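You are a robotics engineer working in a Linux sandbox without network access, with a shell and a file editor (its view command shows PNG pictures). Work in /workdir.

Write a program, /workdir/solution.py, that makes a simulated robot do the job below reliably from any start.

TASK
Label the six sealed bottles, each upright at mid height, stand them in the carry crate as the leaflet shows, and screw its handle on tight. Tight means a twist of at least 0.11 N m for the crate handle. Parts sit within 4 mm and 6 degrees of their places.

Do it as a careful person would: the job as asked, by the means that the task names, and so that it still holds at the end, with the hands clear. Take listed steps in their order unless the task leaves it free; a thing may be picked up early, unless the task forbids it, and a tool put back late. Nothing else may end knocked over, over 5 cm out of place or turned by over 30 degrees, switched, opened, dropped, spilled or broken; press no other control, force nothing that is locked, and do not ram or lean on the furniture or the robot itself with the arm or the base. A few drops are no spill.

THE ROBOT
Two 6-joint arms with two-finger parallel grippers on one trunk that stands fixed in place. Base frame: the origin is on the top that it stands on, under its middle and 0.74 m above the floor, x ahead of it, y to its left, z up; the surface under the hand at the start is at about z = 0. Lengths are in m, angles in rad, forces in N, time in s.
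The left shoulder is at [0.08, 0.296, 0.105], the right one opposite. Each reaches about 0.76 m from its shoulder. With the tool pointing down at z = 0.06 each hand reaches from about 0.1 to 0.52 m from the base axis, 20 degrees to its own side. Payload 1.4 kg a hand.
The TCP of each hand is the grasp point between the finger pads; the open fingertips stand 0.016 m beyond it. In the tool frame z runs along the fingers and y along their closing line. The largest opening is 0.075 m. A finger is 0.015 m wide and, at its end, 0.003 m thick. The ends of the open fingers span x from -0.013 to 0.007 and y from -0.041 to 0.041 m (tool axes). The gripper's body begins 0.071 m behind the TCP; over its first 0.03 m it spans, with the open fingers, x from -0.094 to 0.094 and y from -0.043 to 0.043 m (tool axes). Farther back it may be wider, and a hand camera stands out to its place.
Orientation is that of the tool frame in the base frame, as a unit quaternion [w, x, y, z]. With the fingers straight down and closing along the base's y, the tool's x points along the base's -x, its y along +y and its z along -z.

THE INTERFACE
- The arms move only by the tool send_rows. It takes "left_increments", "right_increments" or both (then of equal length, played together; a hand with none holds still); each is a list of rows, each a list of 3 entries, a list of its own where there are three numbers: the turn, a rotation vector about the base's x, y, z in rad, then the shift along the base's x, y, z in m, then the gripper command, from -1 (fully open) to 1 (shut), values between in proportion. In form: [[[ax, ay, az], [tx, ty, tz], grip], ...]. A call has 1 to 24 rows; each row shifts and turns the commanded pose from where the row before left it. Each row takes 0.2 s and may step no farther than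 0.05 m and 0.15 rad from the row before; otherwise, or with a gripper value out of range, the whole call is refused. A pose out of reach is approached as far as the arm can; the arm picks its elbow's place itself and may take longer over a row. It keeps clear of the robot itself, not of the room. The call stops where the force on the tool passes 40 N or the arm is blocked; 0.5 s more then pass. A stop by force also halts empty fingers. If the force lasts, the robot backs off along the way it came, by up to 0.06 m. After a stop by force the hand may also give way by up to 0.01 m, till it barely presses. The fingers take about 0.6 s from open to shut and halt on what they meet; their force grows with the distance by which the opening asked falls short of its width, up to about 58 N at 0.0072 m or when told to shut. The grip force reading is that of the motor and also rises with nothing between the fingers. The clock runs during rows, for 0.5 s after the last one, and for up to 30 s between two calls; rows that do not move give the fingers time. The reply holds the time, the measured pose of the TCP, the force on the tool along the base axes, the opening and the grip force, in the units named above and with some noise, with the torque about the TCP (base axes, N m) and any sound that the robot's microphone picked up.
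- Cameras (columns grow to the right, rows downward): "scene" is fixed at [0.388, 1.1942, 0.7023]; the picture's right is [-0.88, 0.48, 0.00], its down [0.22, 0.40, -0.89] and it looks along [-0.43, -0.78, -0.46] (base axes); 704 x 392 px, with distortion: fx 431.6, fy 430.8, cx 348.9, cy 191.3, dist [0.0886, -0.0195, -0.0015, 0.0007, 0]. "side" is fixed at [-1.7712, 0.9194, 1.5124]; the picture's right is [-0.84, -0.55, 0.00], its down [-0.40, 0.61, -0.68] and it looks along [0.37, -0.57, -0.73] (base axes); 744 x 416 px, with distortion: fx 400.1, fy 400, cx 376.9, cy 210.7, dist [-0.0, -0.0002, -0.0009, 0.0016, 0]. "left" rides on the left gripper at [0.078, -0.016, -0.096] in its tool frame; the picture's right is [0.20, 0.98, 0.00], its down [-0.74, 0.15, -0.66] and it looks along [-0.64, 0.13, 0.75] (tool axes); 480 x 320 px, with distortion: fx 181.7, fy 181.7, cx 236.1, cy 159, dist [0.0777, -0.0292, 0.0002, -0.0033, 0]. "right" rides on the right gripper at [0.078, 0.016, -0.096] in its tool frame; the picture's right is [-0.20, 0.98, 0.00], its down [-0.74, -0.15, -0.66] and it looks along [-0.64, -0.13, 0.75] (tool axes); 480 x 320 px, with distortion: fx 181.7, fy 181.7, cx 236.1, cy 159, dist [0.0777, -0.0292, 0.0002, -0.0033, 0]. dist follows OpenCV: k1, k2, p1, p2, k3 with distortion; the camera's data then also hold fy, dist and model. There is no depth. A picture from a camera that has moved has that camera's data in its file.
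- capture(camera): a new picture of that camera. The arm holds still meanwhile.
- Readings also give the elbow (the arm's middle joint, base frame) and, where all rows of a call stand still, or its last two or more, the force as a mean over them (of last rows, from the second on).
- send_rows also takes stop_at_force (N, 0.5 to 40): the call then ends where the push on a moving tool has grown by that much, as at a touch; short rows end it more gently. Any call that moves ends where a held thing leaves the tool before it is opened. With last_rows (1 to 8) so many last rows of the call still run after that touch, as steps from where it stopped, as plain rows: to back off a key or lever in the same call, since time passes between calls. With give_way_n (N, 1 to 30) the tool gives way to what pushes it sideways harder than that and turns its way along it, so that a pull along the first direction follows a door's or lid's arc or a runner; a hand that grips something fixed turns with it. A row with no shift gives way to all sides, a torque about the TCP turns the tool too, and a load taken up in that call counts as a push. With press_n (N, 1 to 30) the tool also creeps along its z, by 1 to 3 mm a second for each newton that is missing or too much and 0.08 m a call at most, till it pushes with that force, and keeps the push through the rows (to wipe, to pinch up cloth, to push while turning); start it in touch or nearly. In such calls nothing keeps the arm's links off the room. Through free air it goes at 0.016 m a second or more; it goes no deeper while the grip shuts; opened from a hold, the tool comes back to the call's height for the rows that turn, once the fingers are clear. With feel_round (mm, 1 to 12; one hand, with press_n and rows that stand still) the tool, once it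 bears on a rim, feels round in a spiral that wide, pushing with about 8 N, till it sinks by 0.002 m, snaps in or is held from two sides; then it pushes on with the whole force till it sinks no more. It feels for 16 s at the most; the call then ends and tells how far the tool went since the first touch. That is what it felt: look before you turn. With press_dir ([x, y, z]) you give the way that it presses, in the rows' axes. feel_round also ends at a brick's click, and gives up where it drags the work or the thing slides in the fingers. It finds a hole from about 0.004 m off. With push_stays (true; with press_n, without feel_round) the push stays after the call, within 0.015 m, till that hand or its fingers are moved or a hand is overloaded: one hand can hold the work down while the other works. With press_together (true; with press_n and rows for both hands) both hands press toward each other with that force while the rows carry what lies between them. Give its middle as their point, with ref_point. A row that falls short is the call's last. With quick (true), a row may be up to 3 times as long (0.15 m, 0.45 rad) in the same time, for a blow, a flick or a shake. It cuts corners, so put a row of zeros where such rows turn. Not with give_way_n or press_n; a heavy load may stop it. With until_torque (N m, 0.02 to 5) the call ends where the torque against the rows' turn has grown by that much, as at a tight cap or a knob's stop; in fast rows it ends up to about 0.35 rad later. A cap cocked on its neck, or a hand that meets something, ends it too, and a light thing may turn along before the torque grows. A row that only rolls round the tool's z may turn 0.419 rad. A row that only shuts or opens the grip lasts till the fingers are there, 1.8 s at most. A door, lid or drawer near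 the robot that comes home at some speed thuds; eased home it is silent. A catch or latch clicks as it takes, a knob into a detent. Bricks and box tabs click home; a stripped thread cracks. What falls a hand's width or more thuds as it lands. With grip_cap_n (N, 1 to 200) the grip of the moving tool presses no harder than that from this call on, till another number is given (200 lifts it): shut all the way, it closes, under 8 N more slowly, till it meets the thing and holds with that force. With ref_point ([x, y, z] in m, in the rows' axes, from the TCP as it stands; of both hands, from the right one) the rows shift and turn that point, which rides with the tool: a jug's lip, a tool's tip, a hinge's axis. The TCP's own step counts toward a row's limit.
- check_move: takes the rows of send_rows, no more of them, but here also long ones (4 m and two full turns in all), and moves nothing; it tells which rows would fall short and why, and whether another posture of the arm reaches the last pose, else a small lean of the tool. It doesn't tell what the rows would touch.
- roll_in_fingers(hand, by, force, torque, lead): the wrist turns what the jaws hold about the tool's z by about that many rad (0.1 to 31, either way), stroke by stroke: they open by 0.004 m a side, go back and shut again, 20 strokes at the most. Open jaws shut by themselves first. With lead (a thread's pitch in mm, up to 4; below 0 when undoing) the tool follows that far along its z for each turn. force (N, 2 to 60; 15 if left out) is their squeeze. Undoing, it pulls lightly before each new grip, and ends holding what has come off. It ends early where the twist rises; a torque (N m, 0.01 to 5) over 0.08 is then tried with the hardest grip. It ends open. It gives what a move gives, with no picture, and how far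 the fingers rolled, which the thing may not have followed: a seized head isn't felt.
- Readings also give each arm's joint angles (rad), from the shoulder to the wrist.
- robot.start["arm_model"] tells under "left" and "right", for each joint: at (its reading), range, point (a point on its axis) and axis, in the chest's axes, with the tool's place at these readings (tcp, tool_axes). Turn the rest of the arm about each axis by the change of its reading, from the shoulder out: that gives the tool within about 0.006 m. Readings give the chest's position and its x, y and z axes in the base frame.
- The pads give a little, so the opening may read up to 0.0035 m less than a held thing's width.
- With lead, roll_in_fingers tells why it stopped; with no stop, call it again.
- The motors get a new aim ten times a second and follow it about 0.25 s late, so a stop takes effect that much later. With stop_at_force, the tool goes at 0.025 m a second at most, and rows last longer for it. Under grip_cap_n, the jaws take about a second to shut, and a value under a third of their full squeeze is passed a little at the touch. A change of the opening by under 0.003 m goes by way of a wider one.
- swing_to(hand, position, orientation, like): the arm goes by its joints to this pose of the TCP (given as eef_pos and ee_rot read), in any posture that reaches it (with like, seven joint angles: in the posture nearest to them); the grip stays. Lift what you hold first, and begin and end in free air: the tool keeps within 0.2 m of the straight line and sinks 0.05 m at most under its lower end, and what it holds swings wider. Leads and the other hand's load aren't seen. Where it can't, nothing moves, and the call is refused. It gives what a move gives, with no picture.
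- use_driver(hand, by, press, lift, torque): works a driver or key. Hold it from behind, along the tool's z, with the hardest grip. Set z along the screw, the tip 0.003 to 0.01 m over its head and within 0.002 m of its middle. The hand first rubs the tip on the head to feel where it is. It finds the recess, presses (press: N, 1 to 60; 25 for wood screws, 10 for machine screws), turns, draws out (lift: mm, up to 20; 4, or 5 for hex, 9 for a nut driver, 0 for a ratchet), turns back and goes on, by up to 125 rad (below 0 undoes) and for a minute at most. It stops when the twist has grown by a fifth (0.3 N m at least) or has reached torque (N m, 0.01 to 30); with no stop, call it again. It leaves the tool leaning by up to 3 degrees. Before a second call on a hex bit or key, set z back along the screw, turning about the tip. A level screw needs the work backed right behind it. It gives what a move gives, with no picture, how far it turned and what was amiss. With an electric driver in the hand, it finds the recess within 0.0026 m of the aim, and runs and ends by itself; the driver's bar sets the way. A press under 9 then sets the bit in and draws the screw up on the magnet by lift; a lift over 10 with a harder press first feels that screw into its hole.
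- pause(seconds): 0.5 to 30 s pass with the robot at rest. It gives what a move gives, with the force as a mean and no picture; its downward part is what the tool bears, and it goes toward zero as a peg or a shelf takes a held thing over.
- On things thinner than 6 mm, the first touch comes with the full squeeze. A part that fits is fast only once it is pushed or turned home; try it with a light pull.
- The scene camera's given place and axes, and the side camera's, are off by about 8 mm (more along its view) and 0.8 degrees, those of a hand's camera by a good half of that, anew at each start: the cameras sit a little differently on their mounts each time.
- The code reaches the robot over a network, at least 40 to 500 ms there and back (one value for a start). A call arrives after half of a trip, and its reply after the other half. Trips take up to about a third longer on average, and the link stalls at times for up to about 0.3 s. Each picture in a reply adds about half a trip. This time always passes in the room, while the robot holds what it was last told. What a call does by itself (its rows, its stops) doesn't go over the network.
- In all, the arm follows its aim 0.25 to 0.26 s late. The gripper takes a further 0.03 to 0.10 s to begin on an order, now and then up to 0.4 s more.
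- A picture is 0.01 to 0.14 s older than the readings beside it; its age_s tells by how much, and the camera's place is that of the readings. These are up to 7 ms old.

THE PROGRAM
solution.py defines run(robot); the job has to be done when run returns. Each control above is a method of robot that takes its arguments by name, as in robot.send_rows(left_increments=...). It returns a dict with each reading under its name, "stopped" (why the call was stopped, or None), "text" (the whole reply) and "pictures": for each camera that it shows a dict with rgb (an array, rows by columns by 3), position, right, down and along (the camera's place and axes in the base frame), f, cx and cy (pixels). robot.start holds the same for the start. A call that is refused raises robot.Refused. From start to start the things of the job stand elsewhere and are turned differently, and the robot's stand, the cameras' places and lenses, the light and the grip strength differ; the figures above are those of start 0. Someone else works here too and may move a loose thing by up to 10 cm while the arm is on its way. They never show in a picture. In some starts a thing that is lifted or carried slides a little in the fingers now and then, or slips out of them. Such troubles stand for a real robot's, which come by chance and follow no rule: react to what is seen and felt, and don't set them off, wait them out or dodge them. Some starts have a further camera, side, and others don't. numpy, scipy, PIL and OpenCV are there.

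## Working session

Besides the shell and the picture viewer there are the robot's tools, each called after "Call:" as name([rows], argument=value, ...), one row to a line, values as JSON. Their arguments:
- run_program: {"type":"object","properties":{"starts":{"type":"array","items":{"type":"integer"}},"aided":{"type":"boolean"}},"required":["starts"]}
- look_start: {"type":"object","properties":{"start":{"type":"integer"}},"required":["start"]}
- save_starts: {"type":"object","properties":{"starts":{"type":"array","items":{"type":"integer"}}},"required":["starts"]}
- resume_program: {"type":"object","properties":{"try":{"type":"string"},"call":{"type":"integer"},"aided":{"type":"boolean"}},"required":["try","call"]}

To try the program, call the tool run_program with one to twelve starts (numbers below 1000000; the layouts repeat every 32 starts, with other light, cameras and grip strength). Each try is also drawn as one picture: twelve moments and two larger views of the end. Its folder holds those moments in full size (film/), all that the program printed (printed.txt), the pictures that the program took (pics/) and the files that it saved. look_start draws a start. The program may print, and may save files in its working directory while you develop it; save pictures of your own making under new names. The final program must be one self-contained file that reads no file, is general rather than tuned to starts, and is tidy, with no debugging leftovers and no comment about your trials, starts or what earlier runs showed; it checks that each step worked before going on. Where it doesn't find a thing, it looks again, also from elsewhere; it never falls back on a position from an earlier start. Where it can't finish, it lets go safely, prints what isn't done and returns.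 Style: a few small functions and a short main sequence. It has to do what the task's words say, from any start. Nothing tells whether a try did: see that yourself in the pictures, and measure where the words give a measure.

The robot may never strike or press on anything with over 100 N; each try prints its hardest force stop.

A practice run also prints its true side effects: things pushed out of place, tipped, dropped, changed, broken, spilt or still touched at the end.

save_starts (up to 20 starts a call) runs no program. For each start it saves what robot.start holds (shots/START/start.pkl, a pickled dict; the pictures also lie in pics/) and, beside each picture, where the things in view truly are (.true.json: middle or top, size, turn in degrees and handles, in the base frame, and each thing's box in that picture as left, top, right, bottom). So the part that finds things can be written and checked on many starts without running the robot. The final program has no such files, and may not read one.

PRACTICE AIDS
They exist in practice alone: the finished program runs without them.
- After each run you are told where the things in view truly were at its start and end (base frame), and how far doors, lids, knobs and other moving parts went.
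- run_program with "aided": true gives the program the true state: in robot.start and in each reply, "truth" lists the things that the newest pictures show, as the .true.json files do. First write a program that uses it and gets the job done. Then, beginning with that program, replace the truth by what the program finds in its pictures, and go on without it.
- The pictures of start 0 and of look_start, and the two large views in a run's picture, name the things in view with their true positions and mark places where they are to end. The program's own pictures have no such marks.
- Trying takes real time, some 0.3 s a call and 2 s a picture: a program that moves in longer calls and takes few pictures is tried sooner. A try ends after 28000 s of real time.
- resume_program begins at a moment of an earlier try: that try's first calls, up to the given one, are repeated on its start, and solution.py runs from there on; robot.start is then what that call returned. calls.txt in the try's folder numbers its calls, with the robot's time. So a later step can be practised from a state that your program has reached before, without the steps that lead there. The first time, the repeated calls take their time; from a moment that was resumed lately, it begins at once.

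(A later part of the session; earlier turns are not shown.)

```bash
cd /workdir; ls; wc -l src/*
```

```text
dev
pics
runs
shots
solution.py
src
src_bak_038
start0
tmp
  161 src/a_base.py
  148 src/b_shapes.py
  256 src/c_vision.py
  185 src/d_search.py
  271 src/e_motion.py
  256 src/f_survey.py
  240 src/g_bottles.py
  156 src/h_labels.py
  131 src/i_crate.py
  189 src/j_handle.py
   73 src/k_main.py
 2066 total
```

```bash
cd /workdir; cat src/a_base.py src/b_shapes.py src/c_vision.py
```

```text
"""Label six bottles, stand them in the carry crate and screw its handle on.

The left arm does the job and looks with its own camera. Poses are 4 x 4
matrices in the base frame; lengths are in m and angles in rad.
"""
from itertools import combinations, islice, product
from types import SimpleNamespace as Plan

import cv2
import numpy as np
from scipy.spatial.transform import Rotation

DEG = np.pi / 180
MM = 0.001


class Setback(Exception):
    """A step did not work; the table has to be looked at again."""


# ---------------------------------------------------------------- geometry

def turn(axis, angle):
    """Rotation about x, y or z (0, 1, 2) as a pose; angle may be an array."""
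    j, k = (axis + 1) % 3, (axis + 2) % 3
    T = np.zeros(np.shape(angle) + (4, 4))
    T[..., axis, axis] = T[..., 3, 3] = 1
    T[..., j, j] = T[..., k, k] = np.cos(angle)
    T[..., k, j], T[..., j, k] = np.sin(angle), -np.sin(angle)
    return T


def shift(x=0.0, y=0.0, z=0.0):
    T = np.eye(4)
    T[:3, 3] = x, y, z
    return T


def twist(v):
    """Pose from a shift and a rotation vector."""
    T = shift(*v[:3])
    T[:3, :3] = cv2.Rodrigues(np.array(v[3:6], float))[0]
    return T


def inv(T):
    return np.linalg.inv(T)


def apply(T, points):
    return np.asarray(points) @ T[:3, :3].T + T[:3, 3]


def unit(v):
    return v / (np.linalg.norm(v, axis=-1, keepdims=True) + 1e-12)


def wrap(angle):
    return (angle + np.pi) % (2 * np.pi) - np.pi


def heading(v):
    return np.arctan2(v[1], v[0])


def on_table(x, y, yaw=0.0):
    return shift(x, y) @ turn(2, yaw)


def about(point, T):
    """The move T with point as its origin."""
    return shift(*point) @ T @ shift(*-point)


def step_between(A, B):
    """Shift and rotation vector, along the base's axes, that take A to B."""
    return B[:3, 3] - A[:3, 3], Rotation.from_matrix(B[:3, :3] @ A[:3, :3].T).as_rotvec()


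def least_squares(residuals, x, prior, sigma, scale, rounds=6):
    """One linearised, outlier-proof step of a fit that is tied to a prior."""
    r = residuals(x)
    J = np.array([(residuals(x + 1e-5 * e) - r) / 1e-5 for e in np.eye(len(x))]).T
    d, tie = np.zeros(len(x)), 1 / np.asarray(sigma) ** 2
    for _ in range(rounds):
        weighted = J.T / (1 + ((r + J @ d) / scale) ** 2)
        d = -np.linalg.solve(weighted @ J + np.diag(tie), weighted @ r + (x - prior) * tie)
    return x + d, r + J @ d


# -------------------------------------------------------------- kinematics

SIDE = {"left": 1, "right": -1}
BASE = np.array([0.06, 0.3])
Q_LOW = np.array([-2.583, -1.536, 0.35, -1.536, 0.035, -2.059])
Q_HIGH = np.array([3.019, 2.059, 3.054, 1.536, 3.107, 2.059])
UPPER, FORE, CRANK, WRIST = 0.264, 0.245, 0.06, 0.074
TCP = shift(0.044, 0, 0.1663)


def link_frames(q, side=1):
    """Frames of upper arm, forearm, wrist and tool; q may hold many postures."""
    q = np.moveaxis(np.asarray(q, float), -1, 0)
    upper = shift(BASE[0], BASE[1] * side, 0.105) @ turn(2, -side * q[0]) @ shift(0.02) @ turn(1, q[1])
    fore = upper @ shift(z=UPPER) @ turn(1, q[2])
    wrist = fore @ shift(-CRANK, 0, FORE) @ turn(1, q[3])
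    hand = wrist @ shift(z=WRIST) @ turn(0, -side * q[4]) @ turn(1, q[5]) @ turn(0, side * np.pi / 2)
    return upper, fore, wrist, hand @ TCP


def fk(q, side=1):
    return link_frames(q, side)[-1]


def ik(T, side=1):
    """Joint angles for a tool pose; NaN where the arm is too short."""
    centre = T[:3, 3] - T[:3, :3] @ TCP[:3, 3] - [BASE[0], BASE[1] * side, 0.105]
    M = turn(2, -heading(centre)) @ T @ turn(0, -side * np.pi / 2)
    lean = np.arctan2(-side * M[0, 1], -side * M[2, 1])
    x = np.hypot(*centre[:2]) - 0.02 - WRIST * np.sin(lean)
    z = centre[2] - WRIST * np.cos(lean)
    fore = np.hypot(CRANK, FORE)
    c = (x * x + z * z - UPPER ** 2 - fore ** 2) / (2 * UPPER * fore)
    bend = np.arccos(c) if abs(c) <= 1 else np.nan
    q2 = np.arctan2(x, z) - np.arctan2(fore * np.sin(bend), UPPER + fore * c)
    q3 = bend + np.arctan2(CRANK, FORE)
    return np.array([-side * heading(centre), q2, q3, wrap(lean - q2 - q3),
                     np.arccos(np.clip(M[1, 1], -1, 1)), np.arctan2(-side * M[1, 0], side * M[1, 2])])


def joint_room(q):
    """Angle left to the nearest joint limit, below zero when out of reach. A stretched elbow needs far more of it."""
    return np.nan_to_num(np.minimum((q - Q_LOW) * [1, 1, 0.16, 1, 1, 1], Q_HIGH - q), nan=-1.0).min(-1)


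def tool_pose(point, yaw, pitch=0.0, roll=0.0):
    """Fingers down, facing along yaw, then swung forward by pitch and rolled."""
    return shift(*point) @ turn(2, yaw) @ turn(1, np.pi - pitch) @ turn(2, roll)


def base_error(offsets):
    """Errors of the joint readings turn the tool, but hardly shift it where the readings were zeroed."""
    zeroed = ik(tool_pose([0.38, 0.3, 0.2], 0, 10 * DEG))
    return shift(*(fk(zeroed) - fk(zeroed + offsets))[:3, 3] + [-0.002, 0, 0.003])


def facing(T):
    """The yaw of a tool pose."""
    return heading(T[:3, 1]) - np.pi / 2


def bearing(point):
    return heading(point[:2] - BASE)


def reach(point):
    return np.linalg.norm(point[:2] - BASE)


def polar(angle, radius, z):
    return np.array([*(BASE + radius * np.array([np.cos(angle), np.sin(angle)])), z])
# ------------------------------------------------------------------ shapes

def patch(x, y):
    """Points that fill a level rectangle given by its spans in mm."""
    return MM * np.array([[u, v, 0] for u in np.arange(x[0], x[1] + 1, 4) for v in np.arange(y[0], y[1] + 1, 4)])


def stroke(a, b, spacing=0.005):
    """Points along an edge, each followed by the edge's direction."""
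    a, b = np.array(a, float), np.array(b, float)
    n = max(2, int(np.linalg.norm(b - a) / spacing))
    return np.c_[a + np.outer((np.arange(n) + 0.5) / n, b - a), np.tile(unit(b - a), (n, 1))]


def ring(radius, z, n=32):
    a = np.arange(n) * 2 * np.pi / n
    return np.c_[radius * np.cos(a), radius * np.sin(a), z + 0 * a, -np.sin(a), np.cos(a), 0 * a]


def carried(T, edges):
    return np.c_[apply(T, edges[:, :3]), edges[:, 3:] @ T[:3, :3].T]


class Solid:
    """A box, or a cylinder round the z axis, given by its spans in mm."""

    def __init__(self, x, y, z, is_round=False):
        self.low, self.high = np.sort([x, y, z]).T * MM
        self.is_round = is_round
        corners = [np.where(c, self.high, self.low) for c in np.ndindex(2, 2, 2)]
        self.box = np.vstack([stroke(a, b) for a, b in combinations(corners, 2)
                              if (a != b).sum() == 1 and np.linalg.norm(a - b) > 0.005])

    def edges(self, eye):
        if not self.is_round:
            return self.box
        r, (z0, z1) = self.high[0], (self.low[2], self.high[2])
        spread = np.arccos(min(1, r / np.hypot(*eye[:2])))
        flanks = [r * np.array([np.cos(a), np.sin(a)]) for a in heading(eye) + np.array([spread, -spread])]
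        return np.vstack([ring(r, z0), ring(r, z1)] + [stroke([*f, z0], [*f, z1], 0.004) for f in flanks])

    def core(self):
        """Points well inside the outline, from wherever it is seen."""
        steps = np.array(list(np.ndindex(5, 5, 5))) / 2 - 1
        return (self.high + self.low) / 2 + steps * (self.high - self.low) * (0.25 if self.is_round else 0.45)

    def hides(self, points, eye, grow):
        d = eye - points + 1e-9
        a, b = (self.low - grow - points) / d, (self.high + grow - points) / d
        near, far = np.minimum(a, b).max(1), np.maximum(a, b).min(1)
        if self.is_round:
            p, d = points[:, :2], d[:, :2]
            t = -(p * d).sum(1) / (d * d).sum(1)
            inside = (self.high[0] + grow) ** 2 - ((p + t[:, None] * d) ** 2).sum(1)
            half = np.sqrt(np.maximum(inside, 0) / (d * d).sum(1))
            near, far = np.maximum(near, t - half), np.minimum(far, t + half)
        return np.minimum(far, 1) > np.maximum(near, 0)

    def distance(self, points):
        out = abs(points - (self.low + self.high) / 2) - (self.high - self.low) / 2
        if self.is_round:
            out = np.stack([np.hypot(points[..., 0], points[..., 1]) - self.high[0], out[..., 2]], -1)
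        return np.linalg.norm(np.maximum(out, 0), axis=-1) + np.minimum(out.max(-1), 0)


def cylinder(radius, z):
    return Solid((-radius, radius), (-radius, radius), z, True)


def slab(x, y, z):
    return Solid((-x, x), (-y, y), z)


class Shape:
    """What a thing looks like (solids and further edges; none at the height soft) and the room it takes."""

    def __init__(self, solids, bulk=None, lines=(), soft=None):
        self.solids, self.bulk, self.lines, self.soft = solids, bulk or solids, list(lines), soft
        self.middle = (np.min([s.low for s in self.bulk], 0) + np.max([s.high for s in self.bulk], 0)) / 2

    def edges(self, eye):
        edges = np.vstack([s.edges(eye) for s in self.solids] + self.lines)
        hidden = [s.hides(edges[:, :3], eye, -0.0001) for s in self.solids]
        return edges[~np.any(hidden + [edges[:, 2] == self.soft], 0)]


class Thing:
    def __init__(self, shape, pose, colour=None):
        self.shape, self.pose, self.colour = shape, pose, colour
        self.labelled = self.spin_known = self.confirmed = False

    @property
    def middle(self):
        return apply(self.pose, self.shape.middle)

    @property
    def upright(self):
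        return self.pose[2, 2] > 0.7

    @property
    def place(self):
        return self.pose[:3, 3]

    def point(self, x=0.0, y=0.0, z=0.0):
        return apply(self.pose, [x, y, z])

    def distance(self, points):
        local = apply(inv(self.pose), points)
        return np.min([s.distance(local) for s in self.shape.bulk], 0)

    def hides(self, points, eye):
        back = inv(self.pose)
        return np.any([s.hides(apply(back, points), apply(back, eye), 0.002) for s in self.shape.bulk], 0)


def label_edges():
    """A label is a shell round the y axis with the bottle's radius; its crown is the origin."""
    a = np.linspace(-0.76, 0.76, 12)
    arc = np.c_[0.0252 * np.sin(a), 0 * a, 0.0252 * (np.cos(a) - 1), np.cos(a), 0 * a, -np.sin(a)]
    half = np.vstack([carried(shift(y=-0.02), arc), stroke([0.0185, -0.02, -0.008], [0.0185, 0.02, -0.008], 0.003)])
    return np.vstack([half, carried(turn(2, np.pi), half)])


def vee_edges(x):
    return np.vstack([stroke([u, 0, 0.0067], [u, y, 0.0285]) for u in (x - 0.006, x + 0.006) for y in (-0.029, 0.029)])


SIGNS = (1, -1)
CAP_HEIGHT, FILLED, LABEL_HEIGHT, BAR = 0.149, 0.112, 0.076, 0.147
SLOTS = [shift(x, y, 0.046) for x in (-0.033, 0.033) for y in (-0.055, 0, 0.055)]
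CELLS = [on_table(x, 0.035 * s, s * np.pi / 2) @ shift(z=0.003) for s in SIGNS for x in (-0.056, 0, 0.056)]
BOTTLE = Shape([cylinder(23.6, (2, 115)), cylinder(16.35, (137.4, 156.8))], [cylinder(25, (0, 128)), cylinder(17, (128, 157))],
               soft=115 * MM)
CLOSE_EDGES = np.vstack([stroke([0.0237, -0.009, 0.025], [0.0237, 0.009, 0.025], 0.0013),
                         ring(0.01635, 0.1374, 90), ring(0.01635, 0.1568, 90)])
LABEL = Shape([], [slab(19, 20, (-8, 0))], [label_edges()])
RACK = Shape([slab(60, 88.5, (0, 8))] + [Solid((29 * s, 37 * s), (-81.5, 81.5), (8, 44.5)) for s in SIGNS])
CRADLE = Shape([slab(75, 36, (0, 6)), Solid((-74, -66), (-20, 20), (6, 35))]
               + [Solid((x - 6, x + 6), (29 * s, 33.6 * s), (6, 28.5)) for x in (-50.7, 35) for s in SIGNS],
               [slab(75, 36, (0, 6)), Solid((-74, -44), (-34, 34), (6, 35)), Solid((29, 41), (-34, 34), (6, 30))],
               [vee_edges(-0.0507), vee_edges(0.035)])
CRATE = Shape([slab(85, 64, (0, 3)), slab(83, 8, (3, 45)), cylinder(4, (45, 62))]
              + [Solid((82.5 * s, 86.3 * s), (-65.7, 65.7), (3, 45)) for s in SIGNS]
              + [Solid((-86.3, 86.3), (62 * s, 65.7 * s), (3, 45)) for s in SIGNS]
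              + [Solid((27 * s, 29 * s), (-62, 62), (3, 45)) for s in SIGNS],
              [slab(86.3, 65.7, (0, 45)), cylinder(4, (45, 62))])
HANDLE = Shape([slab(29, 7.5, (138, 156)), cylinder(6.5, (0, 138))])
STAND = Shape([cylinder(30, (0, 9)), cylinder(18, (9, 40))])
# ------------------------------------------------------------------ camera

def camera_pose(right, down, along, position):
    U, _, V = np.linalg.svd(np.array([right, down, along], float).T)
    T = shift(*position)
    T[:3, :3] = U @ V
    return T


MOUNT = camera_pose([0.2025, 0.9793, 0], [-0.7385, 0.1527, -0.6567], [-0.6431, 0.1331, 0.7542],
                    [0.078, -0.0162, -0.0966])
FINGER = np.array([[7.5, 22.3, -50], [7.1, 6.6, -11], [6.9, 2.2, 15],
                   [-6.8, 0, 15.8], [-19.6, 0, 0], [-45.1, 0, -37]]) * MM


def gripper_outline(gap):
    """Edges of the gripper against the background, in tool axes."""
    def part(a, b):
        return stroke(0.9 * a + 0.1 * b, 0.9 * b + 0.1 * a, 0.0025)
    near, far = (FINGER + [0, gap / 2, 0]) * [1, -1, 1], FINGER + [0, gap / 2, 0]
    edges = [part(np.array([0.6, -4, -68.8]) * MM, np.array([0.6, -26, -68.8]) * MM),
             part(far[0] + [-0.0006, 0, -0.018], far[0] + [-0.0006, 0, -0.005])]
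    for a in (0, 1, 3, 4):
        edges += [part(far[a], far[a + 1]), part(near[a + 1], near[a])]
    return np.vstack(edges)


def gripper_parts(gap):
    """Corner points of convex pieces that together cover the gripper."""
    levels = [(-7, 7.5, 2.5, 16), (-28, 7.5, 7, -11), (-55, 8, 23, -50), (-85, 16, 25, -58), (-85, 16, 25, -90)]
    cuts = [np.array([[x, y + gap / 2 / MM, z] for x in (back, front) for y in (0, width)]) * MM
            for back, front, width, z in levels]
    parts = [np.vstack(pair) * [1, s, 1] for pair in zip(cuts, cuts[1:]) for s in SIGNS]
    return parts + [np.array([[x, y, z] for x in (-40, 16) for y in (-45, 45) for z in (-60, -105)]) * MM]


def sample(image, pixels):
    """Image values at an array of pixel positions."""
    flat = pixels.reshape(-1, 2).astype(np.float32)
    padded = np.vstack([flat, np.zeros((-len(flat) % 256 + 256, 2), np.float32)]).reshape(-1, 256, 2)
    values = cv2.remap(image, padded, None, cv2.INTER_LINEAR, borderMode=cv2.BORDER_REPLICATE)
    return values.reshape(-1, *image.shape[2:])[:len(flat)].reshape(pixels.shape[:-1] + image.shape[2:])


class View:
    """A picture of the hand camera and where it was taken from."""

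    def __init__(self, picture, gap, gain=1.0):
        self.rgb, self.gap = np.asarray(picture["rgb"]), gap
        self.balance(gain)
        self.focal = np.array([picture["f"], picture.get("fy", picture["f"])])
        self.centre = np.array([picture["cx"], picture["cy"]])
        self.dist = np.array(picture.get("dist", np.zeros(5)), float)
        self.q = ik(camera_pose(*(picture[k] for k in ("right", "down", "along", "position"))) @ inv(MOUNT))
        self.place(fk(self.q), MOUNT)

    def balance(self, gain):
        self.smooth = cv2.GaussianBlur((self.rgb * gain).astype(np.float32), (0, 0), 0.6)
        self.hues = hue_maps(self.smooth)

    def place(self, tool, mount):
        """Put the camera where the calibration says and mask out the gripper."""
        self.tool, self.pose = tool, tool @ mount
        self.eye, self.back = self.pose[:3, 3], inv(self.pose)
        mask = np.zeros(self.rgb.shape[:2], np.uint8)
        for part in gripper_parts(self.gap):
            cv2.fillConvexPoly(mask, cv2.convexHull(self.pixels(apply(inv(mount), part)).round().astype(np.int32)), 1)
        mask[[0, -1]] = mask[:, [0, -1]] = 1
        self.clear = 1 - cv2.dilate(mask, np.ones((5, 5))).astype(np.float32)

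    def pixels(self, points):
        """Pixels of points given in the camera's axes."""
        xy = points[..., :2] / np.maximum(points[..., 2:], 1e-4)
        xy = xy / np.maximum(1, np.linalg.norm(xy, axis=-1, keepdims=True) / 1.8)
        k1, k2, p1, p2, k3 = self.dist
        r2 = (xy ** 2).sum(-1, keepdims=True)
        skew = 2 * xy.prod(-1, keepdims=True) * [p1, p2] + (r2 + 2 * xy ** 2) * [p2, p1]
        return (xy * (1 + r2 * (k1 + r2 * (k2 + r2 * k3))) + skew) * self.focal + self.centre

    def project(self, points):
        return self.pixels(apply(self.back, points))

    def rays(self, pixels):
        """Directions of pixels in the camera's axes."""
        K = np.vstack([np.c_[np.diag(self.focal), self.centre], [0, 0, 1]])
        xy = cv2.undistortPoints(np.array(pixels, float).reshape(-1, 1, 2), K, self.dist)[:, 0]
        return unit(np.c_[xy, np.ones(len(xy))])

    def shows(self, points, others=()):
        seen = sample(self.clear, self.project(points)) > 0.9
        for other in others:
            seen &= ~other.hides(points, self.eye)
        return seen

    def normals(self, edges):
        at = self.project(edges[:, :3])
        along = unit(self.project(edges[:, :3] + 1e-4 * edges[:, 3:]) - at)
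        return at, along[:, ::-1] * [-1, 1]

    def match(self, edges, span, image=None, least=6.0):
        """The strongest picture edge within span pixels of each model point: place, normal, found."""
        at, normal = self.normals(edges)
        s = np.arange(-span - 1, span + 1.01, 0.5)
        across = at[:, None] + s[:, None] * normal[:, None]
        along = (normal[:, ::-1] * [1, -1])[:, None]
        values = sum(sample(self.smooth if image is None else image, across + k * along) for k in (-1, 0, 1)) / 3
        rise, s = values[:, 2:] - values[:, :-2], s[1:-1]
        strength = np.linalg.norm(rise, axis=2) if rise.ndim == 3 else rise
        k = np.clip(np.argmax(strength * (1 - 0.5 * (s / span) ** 2), 1), 1, len(s) - 2)
        a, b, c = (strength[np.arange(len(k)), k + j] for j in (-1, 0, 1))
        offset = s[k] + 0.5 * np.clip((a - c) / (2 * (a - 2 * b + c) - 1e-9), -1, 1)
        return at + offset[:, None] * normal, normal, (b > least) & (b >= a) & (b >= c)


# ------------------------------------------------------------- calibration

JOINT_SPREAD = np.array([0.3, 0.3, 1.5, 1.5, 1.5, 2]) * DEG
TABLE_COLOUR = np.array([122, 144, 162])


def white_balance(views):
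    """Find the gains that give the table's top its own colour, and put them on the views."""
    gain = TABLE_COLOUR / np.median(np.vstack([view.rgb[view.hues["table"] * view.clear > 0] for view in views]), 0)
    for view in views:
        view.balance(gain)
    return gain


def find_mount(views):
    """Where the camera really sits, from the gripper's outline in the median picture."""
    view = views[0]
    median = np.median([v.smooth.mean(2) for v in views], 0).astype(np.float32)
    outline = gripper_outline(view.gap)
    world = carried(view.pose @ inv(MOUNT), outline)
    normal = view.normals(world)[1]
    moves = (np.array(list(np.ndindex(21, 21, 21))) - 10) * 0.0016
    at = view.pixels(apply(inv(MOUNT), outline[:, :3] - moves[:, None]))
    contrast = np.log((sample(median, at + 2 * normal) + 10) / (sample(median, at - 2 * normal) + 10))
    x = np.r_[moves[np.clip(contrast, -0.5, 0.5).mean(1).argmax()], 0, 0, 0]

    def mount(x):
        return shift(*(MOUNT[:3, 3] + x[:3])) @ twist(np.r_[0, 0, 0, x[3:]]) @ shift(*-MOUNT[:3, 3]) @ MOUNT

    for span in (5, 3, 2, 2):
        at, normal, ok = view.match(carried(view.pose @ inv(mount(x)), outline), span, median, 3)
        x, _ = least_squares(lambda x: ((view.pixels(apply(inv(mount(x)), outline[:, :3])) - at) * normal).sum(1)[ok],
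                             x, 0 * x, [0.008] * 3 + [0.01] * 3, span * 0.3)
    return mount(x)


def features(view):
    """Rays, descriptors and blueness of a view's features, with extra ones on the faint table top."""
    mask = cv2.erode(view.clear.astype(np.uint8), np.ones((9, 9)))
    colour = cv2.GaussianBlur(view.smooth, (0, 0), 1.5)
    blue = (colour[..., 2] > 1.12 * colour[..., 0]) & (colour[..., 2] > 60) & (colour[..., 2] < 235)
    blue = cv2.erode(blue.astype(np.uint8), np.ones((7, 7))) & mask
    grey = cv2.cvtColor(view.rgb, cv2.COLOR_RGB2GRAY)
    points = cv2.SIFT_create(contrastThreshold=0.02).detect(grey, mask - blue)
    points += cv2.SIFT_create(contrastThreshold=0.003).detect(grey, blue)
    points, codes = cv2.SIFT_create().compute(grey, points)
    if len(points) < 3:
        return None
    at = np.array([p.pt for p in points])
    return view.rays(at), codes, sample(blue, at)


def feature_matches(views):
    """Rows of (view, other view, ray, other ray, on the table) for features that two views share."""
    found, rows = [features(view) for view in views], []
    for i, j in combinations(range(len(views)), 2):
        if found[i] and found[j] and views[i].pose[:3, 2] @ views[j].pose[:3, 2] > 0:
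            (rays, codes, blue), (rays2, codes2, blue2) = found[i], found[j]
            rows += [[i, j, *rays[a.queryIdx], *rays2[a.trainIdx], blue[a.queryIdx] & blue2[a.trainIdx]]
                     for a, b in cv2.BFMatcher().knnMatch(codes, codes2, k=2) if a.distance < 0.75 * b.distance]
    return np.array(rows)[::len(rows) // 3000 + 1]


def calibrate(views):
    """Find the camera's mount and the errors of the joint readings; place the views."""
    mount = find_mount(views)
    for view in views:
        view.place(view.tool, mount)
    rows, q = feature_matches(views), np.array([v.q for v in views])

    def tools(x):
        return base_error(x[:6]) @ fk(q + x[:6] + x[6:].reshape(-1, 6))

    def misses(x):
        first, second = (tools(x) @ mount)[rows[:, :2].T.astype(int)]
        a = np.einsum("nij,nj->ni", first[:, :3, :3], rows[:, 2:5])
        b = np.einsum("nij,nj->ni", second[:, :3, :3], rows[:, 5:8])
        base = second[:, :3, 3] - first[:, :3, 3]
        ta, tb = np.cross(base, a), np.cross(base, b)
        skew = (a * tb).sum(1) / np.sqrt((ta ** 2 + tb ** 2).sum(1) + 1e-12)
        landed = unit(a * (first[:, 2, 3] / np.maximum(-a[:, 2], 0.05))[:, None] - base)
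        slide = ((landed - b) * unit(np.cross(tb, b))).sum(1)
        return views[0].focal[0] * np.r_[skew, slide[rows[:, 8] > 0]]

    x = np.zeros(6 + q.size)
    for scale in (6, 4, 2.5, 1.5, 0.8, 0.5):
        x, _ = least_squares(misses, x, 0 * x, np.r_[JOINT_SPREAD, np.full(q.size, 0.003)], scale)
    for view, tool in zip(views, tools(x)):
        view.place(tool, mount)
    return x[:6], mount


# ---------------------------------------------------------------- edge fit

def model_edges(view, parts, pose, others):
    """The edges of parts, given as (shape, place in the model), that a view shows; in the model's axes."""
    placed, shown = [Thing(shape, pose @ T) for shape, T in parts], []
    for thing, (shape, T) in zip(placed, parts):
        edges = carried(T, shape.edges(apply(inv(thing.pose), view.eye)))
        shown.append(edges[view.shows(apply(pose, edges[:, :3]), [*others, *(t for t in placed if t is not thing)])])
    return np.vstack(shown)


def fit_edges(views, parts, pose_of, x, sigma, spans, others=()):
    """Move a model onto the pictures' edges; pose_of turns the unknowns x into its pose.

    Gives that pose and the share of the edges in view that are there.
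    """
    hits = 0.0
    for span in spans:
        pose = pose_of(x)
        shown = [(view, model_edges(view, parts, pose, others)) for view in views]
        found = [(view, edges[:, :3], *view.match(carried(pose, edges), span)) for view, edges in shown if len(edges)]
        if not found:
            break
        ok = np.concatenate([f[-1] for f in found])

        def misses(x):
            T = pose_of(x)
            return np.concatenate([((v.project(apply(T, p)) - at) * n).sum(1) for v, p, at, n, _ in found])[ok]

        x, r = least_squares(misses, x, 0 * x, sigma, max(0.4, span * 0.2))
        hits = (abs(r) < 0.8).sum() / (len(ok) + 10)
    return pose_of(x), hits


def edge_support(view, parts, poses, others):
    """For each of some similar poses, how strong the picture's edges are along those of a model."""
    middle = poses[len(poses) // 2]
    edges = model_edges(view, parts, middle, others)
    if not len(edges):
        return np.zeros(len(poses))
    edges = edges[::len(edges) // 150 + 1]
    at = view.project(edges[:, :3] @ np.swapaxes(poses[:, :3, :3], 1, 2) + poses[:, None, :3, 3])
    normal = view.normals(carried(middle, edges))[1]
    rise = np.linalg.norm(sample(view.smooth, at + 1.5 * normal) - sample(view.smooth, at - 1.5 * normal), axis=2)
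    return (sample(view.clear, at) * rise / (rise + 30)).mean(1)


def lattice(*spans):
    """All combinations of values, each given as (first, last, step)."""
    return np.array(list(product(*(np.arange(a, b + step / 2, step) for a, b, step in spans))))
```

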